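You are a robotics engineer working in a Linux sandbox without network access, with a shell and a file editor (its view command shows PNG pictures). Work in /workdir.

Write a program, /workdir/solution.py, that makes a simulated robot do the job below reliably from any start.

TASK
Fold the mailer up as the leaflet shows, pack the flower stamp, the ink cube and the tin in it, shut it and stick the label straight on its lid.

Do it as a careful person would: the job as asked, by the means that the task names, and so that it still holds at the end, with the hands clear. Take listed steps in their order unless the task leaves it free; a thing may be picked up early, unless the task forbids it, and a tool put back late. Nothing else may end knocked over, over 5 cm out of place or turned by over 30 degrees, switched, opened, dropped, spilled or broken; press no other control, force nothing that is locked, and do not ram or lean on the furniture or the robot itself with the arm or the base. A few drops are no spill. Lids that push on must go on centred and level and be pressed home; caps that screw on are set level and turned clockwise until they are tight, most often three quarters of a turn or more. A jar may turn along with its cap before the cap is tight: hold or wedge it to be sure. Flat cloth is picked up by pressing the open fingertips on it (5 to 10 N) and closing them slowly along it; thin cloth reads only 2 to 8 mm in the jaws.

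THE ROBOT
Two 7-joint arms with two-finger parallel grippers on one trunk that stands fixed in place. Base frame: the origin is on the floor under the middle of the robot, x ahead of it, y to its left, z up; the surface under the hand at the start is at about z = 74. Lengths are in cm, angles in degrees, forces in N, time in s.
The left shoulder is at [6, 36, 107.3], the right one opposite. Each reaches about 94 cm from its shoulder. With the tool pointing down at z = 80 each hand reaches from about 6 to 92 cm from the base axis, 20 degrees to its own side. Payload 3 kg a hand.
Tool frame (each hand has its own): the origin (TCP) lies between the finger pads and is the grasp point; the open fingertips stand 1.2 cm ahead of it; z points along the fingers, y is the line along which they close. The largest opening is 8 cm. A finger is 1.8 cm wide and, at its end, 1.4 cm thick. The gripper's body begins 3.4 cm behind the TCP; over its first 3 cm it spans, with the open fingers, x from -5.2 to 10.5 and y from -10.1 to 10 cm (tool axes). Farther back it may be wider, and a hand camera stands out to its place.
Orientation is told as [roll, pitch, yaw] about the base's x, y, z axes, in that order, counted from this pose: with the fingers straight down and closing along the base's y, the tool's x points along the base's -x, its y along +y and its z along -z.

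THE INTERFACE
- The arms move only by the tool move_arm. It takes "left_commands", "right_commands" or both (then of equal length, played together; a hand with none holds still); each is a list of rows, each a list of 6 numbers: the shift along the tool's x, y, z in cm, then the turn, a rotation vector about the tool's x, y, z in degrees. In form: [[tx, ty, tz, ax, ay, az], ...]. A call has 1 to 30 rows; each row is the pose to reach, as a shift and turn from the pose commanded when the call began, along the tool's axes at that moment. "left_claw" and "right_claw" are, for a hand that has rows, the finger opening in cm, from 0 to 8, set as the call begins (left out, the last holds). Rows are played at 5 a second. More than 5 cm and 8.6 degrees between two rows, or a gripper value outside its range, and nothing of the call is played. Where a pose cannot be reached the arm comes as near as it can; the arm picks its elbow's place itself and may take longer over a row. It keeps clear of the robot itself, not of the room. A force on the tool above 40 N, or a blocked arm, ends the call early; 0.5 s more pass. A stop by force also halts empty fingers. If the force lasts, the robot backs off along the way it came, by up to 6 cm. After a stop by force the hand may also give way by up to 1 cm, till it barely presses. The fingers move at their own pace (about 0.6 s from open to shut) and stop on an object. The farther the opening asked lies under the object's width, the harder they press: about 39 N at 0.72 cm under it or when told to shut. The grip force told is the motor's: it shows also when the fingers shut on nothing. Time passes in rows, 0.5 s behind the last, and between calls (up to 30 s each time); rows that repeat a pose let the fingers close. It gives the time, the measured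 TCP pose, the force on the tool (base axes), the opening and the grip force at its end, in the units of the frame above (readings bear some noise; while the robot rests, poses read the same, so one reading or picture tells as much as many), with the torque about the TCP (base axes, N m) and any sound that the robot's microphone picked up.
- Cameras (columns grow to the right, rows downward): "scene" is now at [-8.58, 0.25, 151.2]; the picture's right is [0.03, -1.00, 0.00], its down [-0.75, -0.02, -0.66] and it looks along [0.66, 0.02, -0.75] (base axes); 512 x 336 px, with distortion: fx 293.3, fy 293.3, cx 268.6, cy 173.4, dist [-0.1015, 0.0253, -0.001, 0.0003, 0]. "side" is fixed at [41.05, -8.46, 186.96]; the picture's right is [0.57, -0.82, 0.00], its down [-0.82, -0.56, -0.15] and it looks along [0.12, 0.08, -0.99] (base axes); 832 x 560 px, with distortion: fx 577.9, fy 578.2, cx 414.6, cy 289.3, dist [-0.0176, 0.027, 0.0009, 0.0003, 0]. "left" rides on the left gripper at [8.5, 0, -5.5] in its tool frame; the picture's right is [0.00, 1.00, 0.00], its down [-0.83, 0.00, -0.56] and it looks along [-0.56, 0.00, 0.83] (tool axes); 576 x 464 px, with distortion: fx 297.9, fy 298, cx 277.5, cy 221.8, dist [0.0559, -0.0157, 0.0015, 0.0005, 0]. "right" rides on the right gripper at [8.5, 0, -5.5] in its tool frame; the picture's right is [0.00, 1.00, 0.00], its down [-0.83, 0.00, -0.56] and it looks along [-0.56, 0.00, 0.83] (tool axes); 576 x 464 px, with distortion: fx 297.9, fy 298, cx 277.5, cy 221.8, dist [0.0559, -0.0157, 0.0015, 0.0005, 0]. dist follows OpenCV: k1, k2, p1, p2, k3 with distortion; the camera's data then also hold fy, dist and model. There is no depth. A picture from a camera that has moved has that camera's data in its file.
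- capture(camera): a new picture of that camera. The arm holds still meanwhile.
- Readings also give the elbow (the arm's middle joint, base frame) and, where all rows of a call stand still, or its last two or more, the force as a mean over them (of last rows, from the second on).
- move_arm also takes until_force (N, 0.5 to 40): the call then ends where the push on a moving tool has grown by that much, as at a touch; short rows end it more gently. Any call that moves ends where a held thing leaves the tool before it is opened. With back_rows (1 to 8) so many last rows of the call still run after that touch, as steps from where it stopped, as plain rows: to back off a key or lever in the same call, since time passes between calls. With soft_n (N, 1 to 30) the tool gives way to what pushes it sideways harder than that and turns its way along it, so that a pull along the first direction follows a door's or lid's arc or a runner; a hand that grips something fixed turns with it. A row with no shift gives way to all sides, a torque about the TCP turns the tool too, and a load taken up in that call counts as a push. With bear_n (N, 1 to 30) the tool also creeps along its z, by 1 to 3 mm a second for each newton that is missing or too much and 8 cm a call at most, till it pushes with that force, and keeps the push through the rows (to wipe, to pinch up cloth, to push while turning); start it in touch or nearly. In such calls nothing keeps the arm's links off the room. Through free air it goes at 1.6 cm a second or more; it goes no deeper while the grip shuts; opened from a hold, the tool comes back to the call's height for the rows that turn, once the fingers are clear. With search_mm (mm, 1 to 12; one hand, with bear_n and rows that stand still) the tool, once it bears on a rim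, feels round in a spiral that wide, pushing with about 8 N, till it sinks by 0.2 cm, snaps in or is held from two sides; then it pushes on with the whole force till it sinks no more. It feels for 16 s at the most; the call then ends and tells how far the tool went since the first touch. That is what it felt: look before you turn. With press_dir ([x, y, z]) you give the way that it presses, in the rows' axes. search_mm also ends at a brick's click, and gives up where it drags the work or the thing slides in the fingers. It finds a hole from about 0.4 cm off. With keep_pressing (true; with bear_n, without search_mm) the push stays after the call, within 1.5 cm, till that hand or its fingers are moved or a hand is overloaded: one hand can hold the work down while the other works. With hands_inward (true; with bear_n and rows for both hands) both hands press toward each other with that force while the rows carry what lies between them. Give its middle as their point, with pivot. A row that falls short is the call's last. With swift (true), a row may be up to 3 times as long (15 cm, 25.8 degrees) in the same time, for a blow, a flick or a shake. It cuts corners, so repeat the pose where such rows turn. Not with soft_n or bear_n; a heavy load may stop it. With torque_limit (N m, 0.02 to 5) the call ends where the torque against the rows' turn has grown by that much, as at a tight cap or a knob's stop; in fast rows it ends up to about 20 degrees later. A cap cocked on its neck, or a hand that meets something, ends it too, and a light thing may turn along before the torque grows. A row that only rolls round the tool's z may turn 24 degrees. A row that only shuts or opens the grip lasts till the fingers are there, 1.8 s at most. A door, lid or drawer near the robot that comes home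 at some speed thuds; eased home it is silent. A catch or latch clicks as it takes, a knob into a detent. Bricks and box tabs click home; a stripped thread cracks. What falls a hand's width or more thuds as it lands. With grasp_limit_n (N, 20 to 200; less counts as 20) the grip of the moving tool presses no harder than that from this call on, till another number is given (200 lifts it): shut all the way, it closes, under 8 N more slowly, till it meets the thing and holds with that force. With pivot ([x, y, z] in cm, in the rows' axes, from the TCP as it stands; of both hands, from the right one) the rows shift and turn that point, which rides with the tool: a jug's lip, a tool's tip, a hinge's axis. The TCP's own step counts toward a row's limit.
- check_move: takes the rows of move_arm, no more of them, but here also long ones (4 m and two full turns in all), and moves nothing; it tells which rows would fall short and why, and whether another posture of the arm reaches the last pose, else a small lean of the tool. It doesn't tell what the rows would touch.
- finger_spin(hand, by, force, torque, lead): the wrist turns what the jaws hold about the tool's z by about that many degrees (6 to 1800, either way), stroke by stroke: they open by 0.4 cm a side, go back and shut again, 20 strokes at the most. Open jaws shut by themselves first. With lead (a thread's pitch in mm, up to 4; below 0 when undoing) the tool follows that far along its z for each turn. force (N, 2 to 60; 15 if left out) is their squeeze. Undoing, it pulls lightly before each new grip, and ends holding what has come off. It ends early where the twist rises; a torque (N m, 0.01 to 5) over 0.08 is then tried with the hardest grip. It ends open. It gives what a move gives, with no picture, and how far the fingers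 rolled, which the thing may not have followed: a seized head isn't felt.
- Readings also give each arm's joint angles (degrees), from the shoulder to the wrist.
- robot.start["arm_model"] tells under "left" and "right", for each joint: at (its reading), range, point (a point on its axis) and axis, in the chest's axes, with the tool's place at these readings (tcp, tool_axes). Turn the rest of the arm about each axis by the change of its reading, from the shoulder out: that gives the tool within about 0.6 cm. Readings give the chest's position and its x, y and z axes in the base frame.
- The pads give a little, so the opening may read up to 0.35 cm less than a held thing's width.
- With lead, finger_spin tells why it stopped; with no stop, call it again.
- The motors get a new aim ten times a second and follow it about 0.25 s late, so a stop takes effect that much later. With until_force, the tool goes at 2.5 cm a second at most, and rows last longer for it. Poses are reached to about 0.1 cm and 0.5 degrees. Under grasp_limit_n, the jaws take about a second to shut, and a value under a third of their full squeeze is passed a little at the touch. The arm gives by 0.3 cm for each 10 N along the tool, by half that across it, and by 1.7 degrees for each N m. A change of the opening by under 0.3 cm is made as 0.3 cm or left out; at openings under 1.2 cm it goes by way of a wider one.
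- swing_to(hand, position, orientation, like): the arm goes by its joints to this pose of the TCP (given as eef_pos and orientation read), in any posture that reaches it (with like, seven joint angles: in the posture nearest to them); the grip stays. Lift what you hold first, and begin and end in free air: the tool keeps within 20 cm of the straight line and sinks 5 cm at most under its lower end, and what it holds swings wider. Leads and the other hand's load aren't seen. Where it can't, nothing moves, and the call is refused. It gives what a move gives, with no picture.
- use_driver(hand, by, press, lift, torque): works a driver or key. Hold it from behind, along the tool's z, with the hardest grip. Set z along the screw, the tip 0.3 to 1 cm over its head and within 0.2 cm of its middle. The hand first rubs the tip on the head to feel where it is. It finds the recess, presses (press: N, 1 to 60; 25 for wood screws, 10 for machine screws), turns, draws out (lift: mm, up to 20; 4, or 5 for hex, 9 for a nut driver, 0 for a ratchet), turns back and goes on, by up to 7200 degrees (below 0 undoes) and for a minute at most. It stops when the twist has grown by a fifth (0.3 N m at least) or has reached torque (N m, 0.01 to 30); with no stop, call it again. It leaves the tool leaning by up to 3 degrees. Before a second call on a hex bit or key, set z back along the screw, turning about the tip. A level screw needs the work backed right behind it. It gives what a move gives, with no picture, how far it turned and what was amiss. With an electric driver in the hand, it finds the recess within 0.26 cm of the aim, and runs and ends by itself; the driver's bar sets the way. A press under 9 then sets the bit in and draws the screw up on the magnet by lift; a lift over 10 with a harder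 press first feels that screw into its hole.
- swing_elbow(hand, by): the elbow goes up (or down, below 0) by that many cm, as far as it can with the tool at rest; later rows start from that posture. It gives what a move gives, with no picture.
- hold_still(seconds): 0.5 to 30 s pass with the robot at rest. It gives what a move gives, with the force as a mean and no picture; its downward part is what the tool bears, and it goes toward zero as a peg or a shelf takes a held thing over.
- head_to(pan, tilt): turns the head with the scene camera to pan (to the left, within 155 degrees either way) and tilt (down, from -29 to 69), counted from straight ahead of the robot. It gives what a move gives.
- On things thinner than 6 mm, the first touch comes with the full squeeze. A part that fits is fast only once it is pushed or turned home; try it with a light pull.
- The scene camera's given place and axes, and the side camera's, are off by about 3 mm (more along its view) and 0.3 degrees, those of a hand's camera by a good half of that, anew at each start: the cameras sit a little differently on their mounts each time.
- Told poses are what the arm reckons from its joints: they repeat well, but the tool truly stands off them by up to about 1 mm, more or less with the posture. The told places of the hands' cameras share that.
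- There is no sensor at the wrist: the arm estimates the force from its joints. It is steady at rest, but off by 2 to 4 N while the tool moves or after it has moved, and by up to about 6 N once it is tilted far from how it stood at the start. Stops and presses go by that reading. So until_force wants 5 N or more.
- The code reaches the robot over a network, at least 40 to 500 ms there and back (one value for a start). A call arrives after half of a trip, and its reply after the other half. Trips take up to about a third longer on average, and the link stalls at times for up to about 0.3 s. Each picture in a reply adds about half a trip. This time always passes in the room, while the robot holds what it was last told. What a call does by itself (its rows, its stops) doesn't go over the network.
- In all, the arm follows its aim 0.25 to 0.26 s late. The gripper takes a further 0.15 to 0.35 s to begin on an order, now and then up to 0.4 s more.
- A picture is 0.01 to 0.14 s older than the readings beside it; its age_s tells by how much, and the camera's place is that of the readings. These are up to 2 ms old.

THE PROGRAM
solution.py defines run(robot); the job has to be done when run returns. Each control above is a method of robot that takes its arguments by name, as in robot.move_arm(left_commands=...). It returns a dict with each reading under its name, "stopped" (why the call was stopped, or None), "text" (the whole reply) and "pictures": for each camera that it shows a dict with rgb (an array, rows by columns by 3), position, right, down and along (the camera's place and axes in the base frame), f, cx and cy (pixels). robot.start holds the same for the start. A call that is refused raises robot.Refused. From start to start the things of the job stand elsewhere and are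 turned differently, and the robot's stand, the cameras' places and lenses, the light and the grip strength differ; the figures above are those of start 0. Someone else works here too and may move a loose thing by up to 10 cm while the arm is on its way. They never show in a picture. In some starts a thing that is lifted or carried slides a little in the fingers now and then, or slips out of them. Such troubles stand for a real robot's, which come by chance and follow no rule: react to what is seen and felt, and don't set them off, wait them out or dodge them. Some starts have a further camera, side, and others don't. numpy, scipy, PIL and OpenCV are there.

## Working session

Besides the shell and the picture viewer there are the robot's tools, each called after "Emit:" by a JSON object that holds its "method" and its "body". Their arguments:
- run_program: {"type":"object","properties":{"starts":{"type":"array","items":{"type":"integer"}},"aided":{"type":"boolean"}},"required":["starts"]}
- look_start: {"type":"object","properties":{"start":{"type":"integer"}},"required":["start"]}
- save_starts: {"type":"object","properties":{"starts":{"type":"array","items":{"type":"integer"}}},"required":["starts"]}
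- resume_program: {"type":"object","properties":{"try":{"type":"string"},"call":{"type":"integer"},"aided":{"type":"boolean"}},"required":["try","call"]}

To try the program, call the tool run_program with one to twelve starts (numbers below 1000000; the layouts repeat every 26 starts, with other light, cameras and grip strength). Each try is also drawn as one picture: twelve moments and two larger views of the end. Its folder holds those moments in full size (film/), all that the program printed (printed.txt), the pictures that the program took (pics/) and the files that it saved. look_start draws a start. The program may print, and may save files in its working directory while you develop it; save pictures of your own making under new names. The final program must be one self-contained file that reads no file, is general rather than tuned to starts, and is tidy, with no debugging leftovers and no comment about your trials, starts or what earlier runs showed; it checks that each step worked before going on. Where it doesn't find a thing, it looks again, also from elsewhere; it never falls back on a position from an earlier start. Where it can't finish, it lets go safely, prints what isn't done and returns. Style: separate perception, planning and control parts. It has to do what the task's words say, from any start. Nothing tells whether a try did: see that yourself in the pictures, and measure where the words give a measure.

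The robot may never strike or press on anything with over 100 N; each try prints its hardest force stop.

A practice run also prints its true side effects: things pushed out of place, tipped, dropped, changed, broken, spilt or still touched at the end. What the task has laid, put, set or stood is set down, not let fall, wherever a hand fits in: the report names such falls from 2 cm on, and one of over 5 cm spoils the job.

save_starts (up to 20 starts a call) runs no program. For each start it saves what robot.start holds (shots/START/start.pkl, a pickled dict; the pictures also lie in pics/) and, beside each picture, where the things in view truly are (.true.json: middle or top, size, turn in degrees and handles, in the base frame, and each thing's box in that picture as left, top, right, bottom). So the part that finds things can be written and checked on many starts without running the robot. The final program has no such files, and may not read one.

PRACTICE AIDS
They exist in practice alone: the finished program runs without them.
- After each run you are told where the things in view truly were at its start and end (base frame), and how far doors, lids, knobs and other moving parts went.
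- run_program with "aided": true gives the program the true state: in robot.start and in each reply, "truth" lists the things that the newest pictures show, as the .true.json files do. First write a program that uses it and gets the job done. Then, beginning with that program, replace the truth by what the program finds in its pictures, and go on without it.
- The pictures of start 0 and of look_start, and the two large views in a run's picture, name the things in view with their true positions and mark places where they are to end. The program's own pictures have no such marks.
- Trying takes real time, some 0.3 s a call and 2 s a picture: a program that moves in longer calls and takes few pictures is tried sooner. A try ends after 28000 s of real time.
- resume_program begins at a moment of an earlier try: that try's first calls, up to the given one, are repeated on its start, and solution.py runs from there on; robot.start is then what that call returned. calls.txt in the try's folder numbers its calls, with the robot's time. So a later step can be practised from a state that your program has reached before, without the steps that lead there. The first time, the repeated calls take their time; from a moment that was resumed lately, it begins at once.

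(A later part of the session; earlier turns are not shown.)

```bash
cd /workdir && cat src/a_geo.py src/b_blank.py src/c_ctrl.py src/d_truth.py src/z_run.py
```

```text
import re

import numpy as np
import cv2
from scipy.spatial.transform import Rotation
import pickle, traceback  #DEV
np.set_printoptions(precision=2, suppress=True, linewidth=200)  #DEV
_log = open('log.txt', 'w'); _print = print  #DEV
def print(*a): _print(*a, file=_log, flush=True)  #DEV


class Trouble(Exception):
    """A step could not be done."""


# ---------------------------------------------------------------------------
# Geometry
# ---------------------------------------------------------------------------

X, Y, Z = np.eye(3)
TOOL_DOWN = np.diag([-1.0, 1.0, -1.0])
OUTWARD = {'left': 1.0, 'right': -1.0}      # along the base's y
OTHER = {'left': 'right', 'right': 'left'}


def vec(*v):
    return np.array(v, float)


def unit(v):
    return np.asarray(v, float) / np.linalg.norm(v)


def turn(axis, degrees):
    return Rotation.from_rotvec(unit(axis) * np.radians(degrees)).as_matrix()


def heading(v):
    return np.degrees(np.arctan2(v[1], v[0]))


def wrapped(degrees, middle=0.0, period=360.0):
    return (degrees - middle + period / 2) % period - period / 2 + middle


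def steps(a, b, most):
    """Evenly spaced values after a, up to b."""
    return np.linspace(a, b, int(np.ceil(abs(b - a) / most)) + 1)[1:]


class Pose:
    def __init__(self, p=(0, 0, 0), R=None):
        self.p = np.array(p, float)
        self.R = np.eye(3) if R is None else R

    def __matmul__(self, other):
        if isinstance(other, Pose):
            return Pose(self.p + self.R @ other.p, self.R @ other.R)
        return np.asarray(other, float) @ self.R.T + self.p

    def inverse(self):
        return Pose(-self.R.T @ self.p, self.R.T)

    def shifted(self, v):
        return Pose(self.p + v, self.R)

    def backed(self, distance):
        return self.shifted(-distance * self.R[:, 2])

    def turned(self, point, axis, degrees):
        G = turn(axis, degrees)
        return Pose(point + G @ (self.p - point), G @ self.R)

    @property
    def yaw(self):
        return heading(self.R[:, 0])


def flat_pose(x, y, z, yaw):
    return Pose((x, y, z), turn(Z, yaw))


def tool(point, camera, lean=(0, 0), at=(0, 0, 0)):
    """Tool pose with its fingers down and its camera toward `camera`, leant by `lean` (degrees
    toward x and y) and placed so that the tool's point `at` lies on `point`."""
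    R = turn(Z, heading(camera) - 180) @ TOOL_DOWN
    R = Rotation.from_rotvec(np.radians([-lean[1], lean[0], 0])).as_matrix() @ R
    return Pose(np.asarray(point, float) - R @ np.asarray(at, float), R)


def lean_and_yaw(R, hand):
    """Splits a tool's turn into a lean (rotation vector) and a yaw within that wrist's range."""
    axis = np.cross(-Z, R[:, 2])
    size = np.linalg.norm(axis)
    lean = axis / max(size, 1e-9) * np.arctan2(size, -R[2, 2])
    upright = Rotation.from_rotvec(-lean).as_matrix() @ R @ TOOL_DOWN
    return lean, wrapped(heading(upright[:, 0]), -90 * OUTWARD[hand])


def between(a, b, share, hand):
    (lean_a, yaw_a), (lean_b, yaw_b) = lean_and_yaw(a.R, hand), lean_and_yaw(b.R, hand)
    lean = Rotation.from_rotvec(lean_a + (lean_b - lean_a) * share).as_matrix()
    return Pose(a.p + (b.p - a.p) * share, lean @ turn(Z, yaw_a + (yaw_b - yaw_a) * share) @ TOOL_DOWN)


def rows_needed(a, b, hand, step, swing):
    (lean_a, yaw_a), (lean_b, yaw_b) = lean_and_yaw(a.R, hand), lean_and_yaw(b.R, hand)
    angle = 1.05 * np.hypot(np.degrees(np.linalg.norm(lean_b - lean_a)), yaw_b - yaw_a)
    return max(1, int(np.ceil(max(np.linalg.norm(b.p - a.p) / step, angle / swing) - 1e-6)))


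# ---------------------------------------------------------------------------
# The blank. Its frame: origin under the middle of the base, x to the right, y toward the lid.
# ---------------------------------------------------------------------------

CARD = 0.15                 # thickness
DEPTH = 5.85                # from the middle to the front and back creases
WIDTH = 8.58                # from the middle to the side creases
HEIGHT = 6.2
FRONT = 6.12                # the front wall's height
EAR_X, WING_X, LID_LENGTH = 8.35, 7.74, 11.46
FLAP_EDGE = 21.35
FRONT_CREASE, BACK_CREASE = vec(0, -DEPTH, CARD / 2), vec(0, DEPTH, CARD / 2)


def make_panels():
    """name -> (parent, point on the crease, axis of folding, outline on the flat blank)"""
    def mirrored(outline):
        return [(-x, y) for x, y in outline[::-1]]

    def whole(half):
        return half + mirrored(half)

    panels = {
        'base': (None, None, None, whole([(WIDTH, -DEPTH), (WIDTH, DEPTH)])),
        'front': ('base', (0, -DEPTH), (-1, 0),
                  whole([(0.5, -11.1), (0.95, -11.55), (1.05, -11.97), (EAR_X, -11.97), (EAR_X, -DEPTH)])),
        'back': ('base', (0, DEPTH), (1, 0), whole([(EAR_X, DEPTH), (EAR_X, 12.05)])),
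        'lid': ('back', (0, 12.05), (1, 0), whole([(WING_X, 12.05), (WING_X, 23.51)])),
        'tuck': ('lid', (0, 23.51), (1, 0),
                 whole([(7.38, 23.51), (7.38, 26.9), (7.1, 28.05), (6.3, 28.95), (5.1, 29.27)]))}
    ear = [(EAR_X, 5.97), (13.5, 5.97), (13.8, 6.3), (13.8, 10.2), (11.2, 11.7), (EAR_X, 11.9)]
    side = {
        'outer': ('base', WIDTH, [(WIDTH, -5.9), (14.8, -5.9), (14.8, 5.9), (WIDTH, 5.9)]),
        'top': ('outer', 14.8, [(14.8, -5.62), (15.27, -5.62), (15.27, 5.62), (14.8, 5.62)]),
        'inner': ('top', 15.27, [(15.27, -5.62), (21.35, -5.28), (21.35, 5.28), (15.27, 5.62)]),
        'front ear': ('front', EAR_X, [(x, -y) for x, y in ear[::-1]]),
        'back ear': ('back', EAR_X, ear),
        'wing': ('lid', WING_X, [(WING_X, 12.2), (9.0, 12.55), (10.5, 13.45), (12.0, 15.0), (13.2, 17.15),
                                 (13.2, 21.1), (WING_X, 23.05)])}
    for hand, sign in (('right', 1), ('left', -1)):
        for name, (parent, x, outline) in side.items():
            panels[f'{hand} {name}'] = (f'{hand} {parent}' if parent in side else parent, (sign * x, 0), (0, -sign),
                                        outline if sign > 0 else mirrored(outline))
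    return panels


PANELS = make_panels()


def panel_poses(angles):
    poses = {'base': Pose()}
    for name, (parent, point, axis, _) in PANELS.items():
        if parent:
            poses[name] = poses[parent] @ Pose().turned(vec(*point, CARD / 2), vec(*axis, 0), angles.get(name, 0.0))
    return poses


def panel_outlines(angles):
    return {name: pose @ [(x, y, CARD / 2) for x, y in PANELS[name][3]] for name, pose in panel_poses(angles).items()}


def on_panel(angles, name, x, y, inside=0.0):
    """Where a point of the flat blank, `inside` over a panel's middle plane, is with these folds."""
    return panel_poses(angles)[name] @ vec(x, y, CARD / 2 + inside)


# ---------------------------------------------------------------------------
# Control
# ---------------------------------------------------------------------------

TIP = 1.2                   # from the TCP to the fingertips
FINGER = 0.9                # half a finger's width
THICK = 1.4                 # a finger's thickness at its end


def standing(pose, opening, height):
    """The pose, raised or lowered till the lowest corner of its fingertips is at that height."""
    corners = [(x, y, TIP) for x in (-FINGER, FINGER) for y in (-opening / 2 - THICK, opening / 2 + THICK)]
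    return pose.shifted((height - (pose @ corners)[:, 2].min()) * Z)


class Arms:
    """Both arms, moved through poses given in the base frame."""

    def __init__(self, robot):
        self.robot = robot
        self.reading = robot.start
        self.calls = 0  #DEV
        self.aim = {hand: self.pose(hand) for hand in OUTWARD}

    def pose(self, hand):
        R = Rotation.from_euler('xyz', self.reading[f'{hand}_orientation'], degrees=True).as_matrix()
        return Pose(self.reading[f'{hand}_eef_pos'], R @ TOOL_DOWN)

    def opening(self, hand):
        return self.reading[f'{hand}_gripper_width']

    def force(self, hand):
        return np.array(self.reading[f'{hand}_wrist_force'])

    def move(self, ways, claws=None, step=4.5, swing=8.0, **options):
        """Plays hand -> list of poses, the n-th poses of both hands reached together.
        Returns whether it ended at a touch that was asked for."""
        count = max(len(way) for way in ways.values())
        rows, now = [], dict(self.aim)
        for k in range(count):
            goal = {hand: way[min(k, len(way) - 1)] for hand, way in ways.items()}
            n = max(rows_needed(now[hand], goal[hand], hand, step, swing) for hand in goal)
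            rows += [{hand: between(now[hand], goal[hand], (i + 1) / n, hand) for hand in goal} for i in range(n)]
            now.update(goal)
        for first in range(0, len(rows), 30):
            if self._play(rows[first:first + 30], claws or {}, options):
                return True
        return False

    def _play(self, rows, claws, options):
        call = dict(options)
        for hand in rows[0]:
            shifts = [self.aim[hand].inverse() @ row[hand] for row in rows]
            call[f'{hand}_commands'] = [[*map(float, s.p), *map(float, Rotation.from_matrix(s.R).as_rotvec(degrees=True))]
                                        for s in shifts]
            if hand in claws:
                call[f'{hand}_claw'] = float(claws[hand])
        self.reading = self.robot.move_arm(**call)
        self.calls += 1  #DEV
        text, stopped = self.reading['text'], self.reading['stopped']
        extra = [l for l in text.split('\n') if not l.startswith(('t:', 'left_', 'right_', 'chest', 'head pan', 'left joints allow', 'right joints allow', 'stops so far', 'hardest press')) and 'as was asked' not in l]  #DEV
        extra += [l for l in text.split('\n') if l not in extra and any(w in l.lower() for w in ('click', 'sound', 'hear', 'thud'))]  #DEV
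        if extra: print('   >>', self.reading['t'], [e[:170] for e in extra])  #DEV
        short = 'out of reach' in text
        for hand in rows[0]:
            self.aim[hand] = self.pose(hand) if stopped or short or 'bear_n' in options else rows[-1][hand]
        if stopped and 'left the tool' in text:
            done = int(re.search(r'stopped in row (\d+)', text).group(1)) - 1
            return self._play(rows[min(done, len(rows) - 1):], claws, options)
        if short or (stopped and 'until_force' not in options):
            raise Trouble('a move was cut short')
        return bool(stopped)

    def go(self, hand, *poses, claw=None, **options):
        return self.move({hand: list(poses)}, None if claw is None else {hand: claw}, **options)

    def shift(self, hand, v, **options):
        return self.go(hand, self.aim[hand].shifted(v), **options)

    def grip(self, hand, opening, **options):
        self.go(hand, self.aim[hand], claw=opening, **options)

    def wait(self, seconds):
        self.reading = self.robot.hold_still(seconds=seconds)
        self.calls += 1  #DEV

    def touch_down(self, hand):
        """From a centimetre over a surface, lowers the hand ever more slowly till it touches."""
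        drops = [0.3, 0.5, 0.65, *np.arange(0.75, 1.4, 0.04)]
        if not self.go(hand, *[self.aim[hand].shifted(-drop * Z) for drop in drops], until_force=5):
            raise Trouble(f'the {hand} hand felt nothing under it')
        return self.pose(hand)

    def press_down(self, hand, force):
        """Lowers the fingertips onto what lies a centimetre under them and leaves them pressing."""
        self.touch_down(hand)
        down = [float(v) for v in self.aim[hand].R.T @ -Z]
        self.go(hand, *[self.aim[hand]] * 3, bear_n=force, keep_pressing=True, press_dir=down)

    def lift_off(self, hand):
        """Ends a press. Under load the arm stood off its aim, so the aim is read anew in free air."""
        self.shift(hand, 3 * Z)
        self.aim[hand] = self.pose(hand)


NAMES = {'front wall': 'front', 'back wall': 'back', 'lid': 'lid', 'tuck flap': 'tuck'}
for _h in ('left', 'right'):
    for _a, _b in (('outer wall', 'outer'), ('wall top', 'top'), ('inner wall', 'inner'), ('front ear', 'front ear'), ('back ear', 'back ear'), ('lid wing', 'wing')): NAMES[f'{_h} {_a}'] = f'{_h} {_b}'
def things(r):
    t = r.get('truth') or []
    if isinstance(t, dict): t = t['things']
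    return {x['name']: x for x in t}
def short(n): return {'front': 'F', 'back': 'B'}.get(n) or (n if ' ' not in n else n[0].upper() + ''.join(w[0] for w in n.split()[1:]))
class Dev:
    seen = {}
    def mock(self): return type(self.arms.robot).__name__ == 'Mock'
    def true_box(self):
        m = self.arms.robot.T['mailer'] if self.mock() else things(self.arms.reading)['mailer']
        return flat_pose(*m['centre'][:2], 74, m['yaw'])
    def true_angles(self):
        for n, t in things(self.arms.reading).items():
            if n[7:] in NAMES: self.seen[NAMES[n[7:]]] = t['now']
        return self.seen
    def trace(self, tag, hand=None):
        if self.mock(): self.arms.robot.tag = tag; return
        r = self.arms.reading; T = things(r); m = T.get('mailer'); self.true_angles()
        guess = ''
        for n, k, sg in (('front wall', 'front ear', -1), ('back wall', 'back ear', 1)):
            for h in ('right', 'left'):
                e = T.get(f'mailer {h} {k}')
                if m and e and 'mailer ' + n not in T and abs(e['now']) < 4:
                    q = flat_pose(*m['centre'], m['yaw']).inverse() @ e['centre']; guess += f" {n[0]}~{np.degrees(np.arctan2(q[2], sg * q[1] - DEPTH)):.0f}"; break
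        print(f"{r['t']:.0f} {tag}:{guess}", m and f"({m['centre'][0]},{m['centre'][1]},{m['centre'][2] - 74:.1f} {m['yaw']:.0f} {m['tilt']})", ' '.join(f"{short(v)}={T['mailer ' + k]['now']:.0f}" for k, v in NAMES.items() if 'mailer ' + k in T and abs(T['mailer ' + k]['now']) > 1.5),
              *([] if hand is None else [f"| {hand[0]} p={(self.box.inverse() @ self.arms.pose(hand)).p} F={(self.box.R.T @ self.arms.force(hand)).round(1)} w={self.arms.opening(hand)} q={np.array(r[hand + '_joint angles']).astype(int)}"]))
    def snap(self, cam, name):
        if self.mock(): return
        r = self.arms.robot.capture(camera=cam); self.arms.calls += 1
        pickle.dump(dict(pic=r['pictures'][cam], truth=r.get('truth'), box=(self.box.p, self.box.R), angles=dict(self.seen), read={k: v for k, v in self.arms.reading.items() if k not in ('pictures', 'truth', 'arm_model')}), open(name + '.pkl', 'wb'))


def run(robot):
    job = Job(robot)
    try:
        job.box = job.true_box()
        for stage in STAGES:
            job.mock() or print('==', stage, 'call', job.arms.calls)
            if stage[0] == '+': stage = stage[1:]
            else: job.look()
            eval('job.' + stage + ('' if stage.endswith(')') else '()'))
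    except Exception:
        print([l.strip()[20:] if 'line' in l else l for l in traceback.format_exc().split('\n') if 'line' in l or 'Error' in l or 'Trouble' in l], [job.arms.reading[k + '_joint angles'] for k in ('left', 'right')])
    job.mock() or print('== end call', job.arms.calls)
```

```bash
cd /workdir && cat src/e_job.py
```

```text
# ---------------------------------------------------------------------------
# Planning: the steps of the job, in the blank's frame
# ---------------------------------------------------------------------------

SIDE = {'left': -1.0, 'right': 1.0}         # along the blank's x, as it lies for the work
EAR_OPENING = 6.0
CREASE_TIME = 6.0                           # a fold sets while it is held


def ear_push(hand, wall, angle):
    """A finger behind an ear that is folded by `angle`. At the back the hand leans past the lid's wing.
    The finger first slides toward the crease: else it tips the wall over till the ear's edge jams on the flap."""
    s, name = SIDE[hand], f'{hand} {wall} ear'

    def along(*values):
        return np.interp(angle, [-16, 0, 25, 50, 70, 95, 125, 150], values)

    if wall == 'back':
        skew, radius = along(93, 93, 86, 74, 62, 52, 38, 20), along(5.1, 5.1, 4.7, 4.3, 4.2, 4.2, 4.4, 4.6)
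        outward, ahead = along(28, 28, 31, 33, 34, 34, 29, 14), along(-5, 1, 3, 0, -2, -3, -6, -10)
    else:
        skew, radius = along(-38, -36, -30, -24, -18, -12, -10, -10), along(4.4, 4.4, 3.8, 3.5, 3.8, 4.3, 4.6, 4.7)
        outward, ahead = along(6, 6, 8, 10, 10, 12, 14, 15), along(-6, -6, -6, -4, -2, 0, 2, 4)
    panel = panel_poses({wall: along(84, 84, 84, 84, 84, 84, 82, 79), name: angle})[name]
    point = panel @ vec(s * (EAR_X + radius), (1 if wall == 'back' else -1) * (DEPTH + 2.4), 0)
    pose = tool((*point[:2], 2.4), turn(Z, s * skew) @ -Y, (s * outward, ahead), at=(0, -s * EAR_OPENING / 2, TIP))
    inward = unit(panel.R[:, 2] * (1, 1, 0))
    return pose.shifted(-FINGER * abs(inward @ pose.R[:, 0]) * inward)


class Job(Dev):
    def __init__(self, robot):
        self.arms = Arms(robot)
        self.box = None
        self.angles = {'front': 60}

    def go(self, hand, *poses, **options):
        return self.arms.go(hand, *[self.box @ pose for pose in poses], **options)

    def both(self, ways, claws=None, **options):
        return self.arms.move({hand: [self.box @ pose for pose in way] for hand, way in ways.items()}, claws, **options)

    def here(self, hand):
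        return self.box.inverse() @ self.arms.aim[hand]

    def aside(self, hand, like):
        """A pose in free air on the hand's own side of the blank, turned as `like` is."""
        camera = turn(Z, lean_and_yaw(self.box.R @ like.R, hand)[1]) @ -X
        place = vec(np.clip(self.box.p[0], 48, 56), self.box.p[1] + 29 * OUTWARD[hand], self.box.p[2] + 22)
        return self.box.inverse() @ tool(place, camera)

    def look(self):
        if self.mock(): return
        self.box = self.true_box()

    def lift_front(self):
        """Lifts the front wall off the table by its edge while the other hand holds the base down."""
        arms = self.arms
        worker = 'right' if self.box.R[1, 1] > -0.05 else 'left'
        holder = OTHER[worker]
        outward, ahead, _ = self.box.R.T @ (OUTWARD[worker] * Y)
        x = 5.0 * np.sign(outward) if abs(outward) > 0.5 else -3.0 * np.sign(self.box.R[0, 0])
        hold = standing(tool((x - 4.5 * outward, 3.4, 0), Y, (-14 * outward, 30), at=(FINGER, 0, TIP)), 0, CARD + 1)

        def on_edge(angle, radius, up_finger=0.0):
            a = np.radians(angle)
            lean = np.interp(angle, [24, 80], [0, 17]) * vec(outward, min(1.3 * ahead, 0))
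            pose = tool((x, crease - radius * np.cos(a), floor + radius * np.sin(a) - up_finger), -Y, lean,
                        at=(-FINGER, 0, TIP))
            return pose.shifted(-THICK * abs(np.sin(np.radians(lean[0]))) * Z)

        floor, crease = 1.0, -DEPTH
        start = on_edge(0, FRONT + 0.6)
        self.trace('to front')  #DEV
        self.both({worker: [self.aside(worker, start)], holder: [self.aside(holder, hold)]}, {worker: 0, holder: 0})
        self.both({worker: [start.shifted(vec(0, -2, 13)), start],
                   holder: [hold.shifted(12 * Z), hold]})
        floor = (self.box.inverse() @ arms.touch_down(worker)).p[2] - TIP + 0.03
        self.trace('floor', worker)  #DEV
        self.go(worker, on_edge(0, FRONT + 0.6))
        arms.press_down(holder, 27)
        if not self.go(worker, on_edge(0, FRONT - 0.8), step=0.1, until_force=6):
            raise Trouble("the front wall's edge was not felt")
        self.trace('edge', worker)  #DEV
        crease = self.here(worker).p[1] + FINGER + FRONT

        def lifted(angle):
            return on_edge(angle, FRONT - np.interp(angle, [0, 20, 40, 70, 100], [0.25, 0.25, 0.1, 0.0, 1.0]))

        self.go(worker, lifted(0), lifted(0), lifted(0), *[lifted(a) for a in steps(0, 40, 4)])
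        self.trace('40', worker)  #DEV
        self.go(worker, *[lifted(a) for a in steps(40, 72, 4)])
        self.trace('72', worker)  #DEV
        self.go(worker, *[lifted(a) for a in steps(72, 104, 8)])
        arms.wait(3)
        self.trace('front over', worker)  #DEV
        self.go(worker, lifted(104).shifted(-7 * Y), start.shifted(vec(0, -1, 14)), self.aside(worker, start), step=3)
        self.let_go(holder)
        self.trace('front up')  #DEV

    def front_grip(self, hand, x=5.0, lean=0.0):
        """The pose that pinches the front wall and holds it upright."""
        s = SIDE[hand]
        return tool((s * x, -DEPTH, HEIGHT - 1.2), s * X, (s * lean, 0))

    def take_front(self, hand, grip):
        """Closes the jaws round the front wall where it leans, which draws the blank under the hand."""
        ahead = -3.8 / np.tan(np.radians(self.angles['front'])) * Y
        over = grip.shifted(ahead)
        self.go(hand, over.backed(9), over.backed(4), claw=6)
        self.go(hand, over.backed(-0.6), step=2)
        self.go(hand, over.backed(-0.6), over.backed(-0.6), over.backed(-0.4), over, over, claw=0)
        self.box = self.box @ Pose(ahead)

    def place_blank(self):
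        goal = flat_pose(np.clip(self.box.p[0], 44, 50), np.clip(self.box.p[1], -10, 8), 74, -90)
        grip = self.front_grip('right', 5.0, 18)
        self.trace('to pinch')  #DEV
        self.go('right', self.aside('right', grip))
        self.take_front('right', grip)
        self.trace('pinched', 'right')  #DEV
        a, b = self.box, goal
        swing = wrapped(b.yaw - a.yaw)
        frames = [flat_pose(*(a.p + (b.p - a.p) * u), a.yaw + swing * u) for u in steps(0, 1, 0.1)]
        self.arms.go('right', *[frame @ grip.shifted(0.3 * Z) for frame in frames], goal @ grip, step=2.5, swing=6)
        self.box = goal
        self.trace('placed')  #DEV
        self.crease_back(grip)

    def crease_back(self, grip):
        """Carries the base up and over the back wall, which the other hand holds down."""
        arms = self.arms
        press = standing(tool((-9.0, 11.5, 0), Y, (-3, 33), at=(FINGER, 0, TIP)), 0, CARD + 1)
        self.go('left', self.aside('left', press), press.shifted(14 * Z), press, claw=0)
        arms.press_down('left', 12)
        self.trace('pressed')  #DEV

        def carried(base, wall):
            return grip.turned(FRONT_CREASE, X, 90 - wall).turned(BACK_CREASE, X, -base)

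        way = [carried(a, 90 - 0.7 * a) for a in steps(0, 114, 7)]
        self.go('right', *way[:7], step=2.5)
        self.trace('half', 'right')  #DEV
        self.go('right', *way[7:], step=2.5)
        arms.wait(CREASE_TIME)
        self.trace('over', 'right')  #DEV
        self.snap('scene', 'over')  #DEV
        self.go('right', *way[-2:-6:-1], step=2.5)
        arms.lift_off('left')
        self.go('left', press.shifted(vec(-2, 2, 3)), press.shifted(vec(-18, 3, 14)), self.aside('left', press))
        self.trace('unpressed')  #DEV
        self.go('right', *way[-6::-1], grip, step=2.5)
        self.trace('down')  #DEV
        self.go('right', *[grip.shifted(-d * Y) for d in (0, 0.3, 0.7, 1.0, 1.0)], claw=7)
        grip = grip.shifted(-Y)
        self.trace('open')  #DEV
        self.go('right', grip.backed(5), grip.backed(5).shifted(vec(3, 0, 5)))
        self.trace('free')  #DEV

    def hold_flap(self, hand):
        """Holds the blank by the flat side flap on the hand's side."""
        s = SIDE[hand]
        hold = standing(tool((s * 18.5, -1.0, 0), s * X, (s * 12, 0), at=(FINGER, 0, TIP)), 5.5, CARD + 1)
        self.go(hand, self.aside(hand, hold), hold.shifted(12 * Z), hold, claw=5.5)
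        self.arms.press_down(hand, 27)

    def let_go(self, hand):
        self.arms.lift_off(hand)
        self.go(hand, self.here(hand).shifted(10 * Z), self.aside(hand, self.here(hand)))

    def deep_front(self):
        def push(angle):
            a = np.radians(angle)
            radius, under = np.interp(angle, [70, 100], [FRONT, 5.0]), np.interp(angle, [70, 100], [1.1, 0])
            return tool((4.0, -DEPTH - radius * np.cos(a), radius * np.sin(a) - under + CARD), X, (10, 0), at=(0, side * 5.4, TIP))

        side = np.sign(tool((0, 0, 0), X).R[1, 1])
        start = push(25).shifted(-0.7 * Y)
        self.trace('to deep front')  #DEV
        self.go('right', start.shifted(9 * Z), start, claw=8)
        self.go('right', *[push(a) for a in steps(25, 146, 9)], step=1.5)
        self.arms.wait(CREASE_TIME)
        self.trace('deep front', 'right')  #DEV
        self.go('right', *[push(a) for a in steps(146, 100, 12)], push(100).shifted(-3 * Y), push(100).shifted(vec(0, -3, 9)), step=2.5)
        self.trace('front done')  #DEV

    def deep_back(self):
        def push(angle):
            point = on_panel({'back': angle}, 'back', 3.0, DEPTH + 5.3, -CARD / 2)
            return tool(point, Y, (0, np.interp(angle, [86, 148], [48, 5])), at=(-FINGER, 0, TIP))

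        def behind_tuck(angle):
            a = np.radians(angle)
            return tool((3.0, DEPTH + 23.4 * np.cos(a), 23.4 * np.sin(a) - 2.6), Y, (0, np.interp(angle, [55, 85], [0, 48])),
                        at=(-FINGER, 0, TIP))

        start = behind_tuck(34).shifted(Y)
        self.trace('to deep back')  #DEV
        self.go('right', self.aside('right', start).shifted(4 * Z), start.shifted(vec(8, -2, 15)), start.shifted(12 * Z), start, claw=0)
        self.go('right', *[behind_tuck(a) for a in steps(34, 85, 6)], step=3)
        self.trace('behind', 'right')  #DEV
        self.go('right', push(84), step=2)
        self.trace('B88', 'right')  #DEV
        self.go('right', *[push(a) for a in steps(88, 120, 8)], step=1.2)
        self.trace('B120', 'right')  #DEV
        self.go('right', *[push(a) for a in steps(120, 148, 7)], step=1.2)
        self.arms.wait(CREASE_TIME)
        self.trace('deep back', 'right')  #DEV
        self.snap('scene', 'deep')  #DEV
        self.go('right', *[push(a) for a in steps(148, 88, 10)], push(88).shifted(1.5 * Y), step=1.5)
        self.trace('back done')  #DEV
        self.go('right', push(88).shifted(vec(3, 1.5, 5)), push(88).shifted(vec(20, 0, 13)), self.aside('right', start))
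        self.trace('away')  #DEV
        self.snap('scene', 'walls')  #DEV

    def crease_ear(self, hand, wall, first):
        self.trace(f'at {wall} ear', hand)  #DEV
        for a0, a1 in ((first, 15), (15, 30), (30, 45), (45, 60)):  #DEV
            self.go(hand, *[ear_push(hand, wall, a) for a in steps(a0, a1, 8)], step=1.5)
            self.trace(f'{a1} {wall} ear', hand)  #DEV
        self.go(hand, *[ear_push(hand, wall, a) for a in steps(60, 153, 11)], step=1.5)
        self.arms.wait(CREASE_TIME)
        self.trace(f'deep {wall} ear', hand)  #DEV
        self.go(hand, *[ear_push(hand, wall, a) for a in steps(153, 66, 14)], step=1.5)
        self.trace(f'{wall} ear back', hand)  #DEV

    def fold_ears(self, hand, back=True):
        s = SIDE[hand]
        start = ear_push(hand, 'back', -16)
        if back:  #DEV
          self.go(hand, self.aside(hand, start), start.shifted(vec(s * 4, -1, 11)), start.shifted(vec(s * 3, 0, 4)), claw=EAR_OPENING)
          self.go(hand, start, step=2)
          self.crease_ear(hand, 'back', -16)
        start = ear_push(hand, 'front', -16)
        self.go(hand, self.here(hand).shifted(vec(s * 2, -1, 5)), self.here(hand).shifted(vec(s * 2, -6, 8)),
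                start.shifted(8 * Z), start)
        self.crease_ear(hand, 'front', -16)
        self.go(hand, self.here(hand).shifted(vec(0, -1, 7)))
        self.trace('ears done')  #DEV
        self.snap('scene', hand + '_ears')  #DEV

    def behind_wing(self, hand, angle):
        s = SIDE[hand]
        point = on_panel({'back': angle}, f'{hand} wing', s * 11.8, 19.5, -CARD / 2)
        return tool(point, s * X, (s * 35, 0), at=(0, -s * 4.0, TIP))

    def push_back_wall(self, hand):
        """Pushes the back wall upright by the lid's wing."""
        s, start = SIDE[hand], self.behind_wing(hand, 62)
        self.go(hand, start.shifted(vec(s * 5, -3, 2)), start.shifted(s * 4 * X), start, claw=8)
        self.go(hand, *[self.behind_wing(hand, a) for a in (80, 93, 93)], step=1.2)

    def leave_back_wall(self, hand):
        self.go(hand, self.behind_wing(hand, 80), self.behind_wing(hand, 80).shifted(SIDE[hand] * 5 * X), step=2)
        self.trace('back righted', hand)  #DEV

    def right_front_wall(self, hand):
        s = SIDE[hand]

        def behind(ahead, height=4.2):
            return tool((s * 7.0, -DEPTH + ahead, height), -Y, at=(-FINGER, -s * EAR_OPENING / 2, TIP))

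        self.go(hand, behind(-3.5, 9), behind(-3.5), claw=EAR_OPENING)
        self.go(hand, behind(0.1), behind(0.1), behind(0.1), behind(-1.5), step=1.2)
        self.go(hand, behind(-1.5, 10))
        self.trace('front righted', hand)  #DEV

    def wall_finger(self, hand, out, height, opening=0.0, lean=0.0, across=THICK):
        """Jaws across a side wall, with the corner of the fingertips that lies `across` inward of the
        inner pad at that distance from the middle and that height."""
        s = SIDE[hand]
        return tool((s * out, -1.0, height), -Y, (s * lean, 0), at=(0, s * (opening / 2 + across), TIP))

    def lift_flap(self, hand):
        """Lifts a side flap's inner wall off the table by its edge and creases it."""
        arms, s = self.arms, SIDE[hand]
        start = self.wall_finger(hand, FLAP_EDGE + 0.6, 1.0)
        self.go(hand, start.shifted(12 * Z), start, claw=0)
        floor = (self.box.inverse() @ arms.touch_down(hand)).p[2] - TIP + 0.03
        self.go(hand, self.wall_finger(hand, FLAP_EDGE + 0.6, floor))
        if not self.go(hand, self.wall_finger(hand, FLAP_EDGE - 0.8, floor), step=0.1, until_force=6):
            raise Trouble("the flap's edge was not felt")
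        edge = s * self.here(hand).p[0] - THICK
        self.trace(f'edge {edge:.2f} floor {floor:.2f}', hand)  #DEV
        self.box = self.box @ Pose((s * (edge + 0.1 - FLAP_EDGE), 0, floor - 0.03))

        def lifted(angle):
            a = np.radians(angle)
            radius = 6.3 - np.interp(angle, [0, 20, 40, 70, 100, 130], [0.35, 0.35, 0.2, 0.1, 1.1, 1.3])
            return self.wall_finger(hand, FLAP_EDGE - 6.3 + radius * np.cos(a), 0.03 + radius * np.sin(a))

        self.go(hand, lifted(0), lifted(0), *[lifted(a) for a in steps(0, 40, 4)])
        self.trace('40', hand)  #DEV
        self.go(hand, *[lifted(a) for a in steps(40, 72, 4)], *[lifted(a) for a in steps(72, 128, 8)])
        arms.wait(1.5)
        self.trace('over', hand)  #DEV
        self.go(hand, lifted(128).shifted(s * 3 * X + 0.5 * Z), lifted(128).shifted(s * 5 * X + 4.5 * Z), step=2.5)
        self.trace('inner up', hand)  #DEV

    def raise_side(self, hand):
        """Pinches the inner wall and draws the outer wall up by it."""
        s = SIDE[hand]

        def inner_wall(outer, total):
            return panel_poses({f'{hand} outer': outer, f'{hand} top': 6, f'{hand} inner': total - outer - 6})[f'{hand} inner']

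        grip = tool(inner_wall(4, 90) @ vec(s * (FLAP_EDGE - 1.2), -1.0, CARD / 2), -Y)

        def carried(outer):
            return inner_wall(outer, 90 + 0.3 * (outer - 4)) @ inner_wall(4, 90).inverse() @ grip

        over = grip.shifted(s * 1.2 * X)
        self.go(hand, over.backed(4.5), over.backed(4.5), claw=7)
        self.go(hand, over, step=2)
        self.go(hand, over, grip.shifted(s * 0.4 * X), grip, grip, grip, grip, claw=0, grasp_limit_n=20)
        self.trace('pinched', hand)  #DEV
        self.go(hand, *[carried(a) for a in steps(4, 30, 4)])
        self.trace('30', hand)  #DEV
        self.go(hand, *[carried(a) for a in steps(30, 60, 6)])
        self.trace('60', hand)  #DEV
        self.go(hand, *[carried(a) for a in steps(60, 88, 6)])
        self.arms.wait(2)
        self.trace('88', hand)  #DEV
        self.go(hand, carried(88), carried(88), carried(88), claw=4.8, grasp_limit_n=200)
        self.trace('opened', hand)  #DEV
        self.go(hand, self.wall_finger(hand, 6.5, 14, 4.8), self.wall_finger(hand, 13.5, 13.5, 4.8, 20), step=2.5)
        self.trace('free', hand)  #DEV

    def roll_side(self, hand):
        """One finger holds the outer wall up, the other folds the inner wall down; then they squeeze both."""
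        def behind(out, height, opening, lean):
            return self.wall_finger(hand, out + CARD / 2, height, opening, lean, -opening)

        def raised(angle):
            a = np.radians(angle)
            return behind(WIDTH + 5.3 * np.cos(a), 5.3 * np.sin(a), 5.0, 40)

        self.go(hand, behind(20, 9, 5.0, 40), behind(17, 3.9, 5.0, 40), claw=5.0, step=3)
        self.go(hand, raised(45), step=1)
        self.trace('raised 45', hand)  #DEV
        self.go(hand, *[raised(a) for a in steps(45, 90, 8)])
        self.trace('raised 90', hand)  #DEV
        self.go(hand, behind(WIDTH, 5.0, 5.0, 0), swing=4)
        self.trace('upright', hand)  #DEV
        self.go(hand, behind(WIDTH, 3.8, 5.0, 0), step=0.4)
        self.trace('down', hand)  #DEV
        for opening in (4.0, 3.2, 2.4, 1.6, 0.8):
            self.go(hand, behind(WIDTH, np.interp(opening, [1.3, 2.8, 4.8], [2.4, 2.6, 3.6]), opening, 0), claw=opening)
            self.trace(f'w {opening:.1f}', hand)  #DEV
            if opening == 2.4:
                self.arms.lift_off(OTHER[hand])
                self.push_back_wall(OTHER[hand])
                self.trace(f'pushed', hand)  #DEV
        self.go(hand, behind(WIDTH, 1.6, 0.8, 0), step=0.1)
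        self.trace('pressed', hand)  #DEV
        self.go(hand, *[behind(WIDTH, 1.6, 0.6, 0)] * 3, claw=0, grasp_limit_n=20)
        self.trace('squeezed', hand)  #DEV
        self.go(hand, behind(WIDTH, 1.1, 0.6, 0), step=0.1)
        self.trace('pressed hard', hand)  #DEV
        self.leave_back_wall(OTHER[hand])
        self.go(hand, *[behind(WIDTH, 2.4, 0.6, 0)] * 3, claw=3)
        self.go(hand, self.here(hand).shifted(6 * Z))
        self.trace('released', hand)  #DEV
        self.snap('scene', 'rolled')  #DEV

    def exit_back(self):  #DEV
        p = self.here('right')  #DEV
        self.go('right', p.shifted(vec(3, 0, 5)), p.shifted(vec(20, -1.5, 13)), self.aside('right', p))  #DEV
        self.trace('away')  #DEV

    def closeup(self, name):  #DEV
        for k, (x, y) in enumerate(((-9, -2), (-20, -1))):  #DEV
            self.go('left', tool((x, y, 12), -X, (0, 0)).shifted(5 * Z), claw=8)  #DEV
            self.go('left', tool((x + 3, y, 9 if k == 0 else 3), -X, (0, 0)))  #DEV
            self.snap('left', f'{name}{k}')  #DEV
        self.go('left', self.here('left').shifted(8 * Z))  #DEV

    def test_lock(self, hand):  #DEV
        def behind(out, height, opening, lean):  #DEV
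            return self.wall_finger(hand, out + CARD / 2, height, opening, lean, -opening)  #DEV
        self.go(hand, behind(WIDTH, 2.4, 1.6, 0), claw=1.6)  #DEV
        self.go(hand, behind(WIDTH, 2.4, 0.9, 0), claw=0.9)  #DEV
        self.trace('0.9', hand)  #DEV
        self.go(hand, behind(WIDTH, 1.85, 0.9, 0), step=0.1)  #DEV
        self.go(hand, *[self.here(hand)] * 6, bear_n=20)  #DEV
        self.trace(f'pressed', hand)  #DEV
        self.go(hand, *[self.here(hand)] * 6, bear_n=12)  #DEV
        self.trace(f'eased', hand)  #DEV
        for d in (1.5, 1.5, 1.5, 1.5, -6):  #DEV
            p = self.here(hand)  #DEV
            self.go(hand, p.turned(p @ vec(0, 0, -3.4), Y, -SIDE[hand] * d), swing=0.4 if d > 0 else 1.5, bear_n=12)  #DEV
            self.trace(f'rolled {d}', hand)  #DEV
        self.go(hand, *[self.here(hand)] * 8, claw=0, grasp_limit_n=20, bear_n=12)  #DEV
        self.trace('squeezed', hand)  #DEV
        self.go(hand, *[self.here(hand)] * 6, bear_n=30)  #DEV
        self.trace('30 N', hand)  #DEV
        self.go(hand, *[self.here(hand)] * 3, claw=3)  #DEV
        self.arms.lift_off(hand)  #DEV
        self.go(hand, self.here(hand).shifted(6 * Z), claw=8)  #DEV
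        self.trace('released', hand)  #DEV
        self.go(hand, tool((-2, -2, 11), -Y, (15, -10)))  #DEV
        self.snap(hand, 'c0')  #DEV
```

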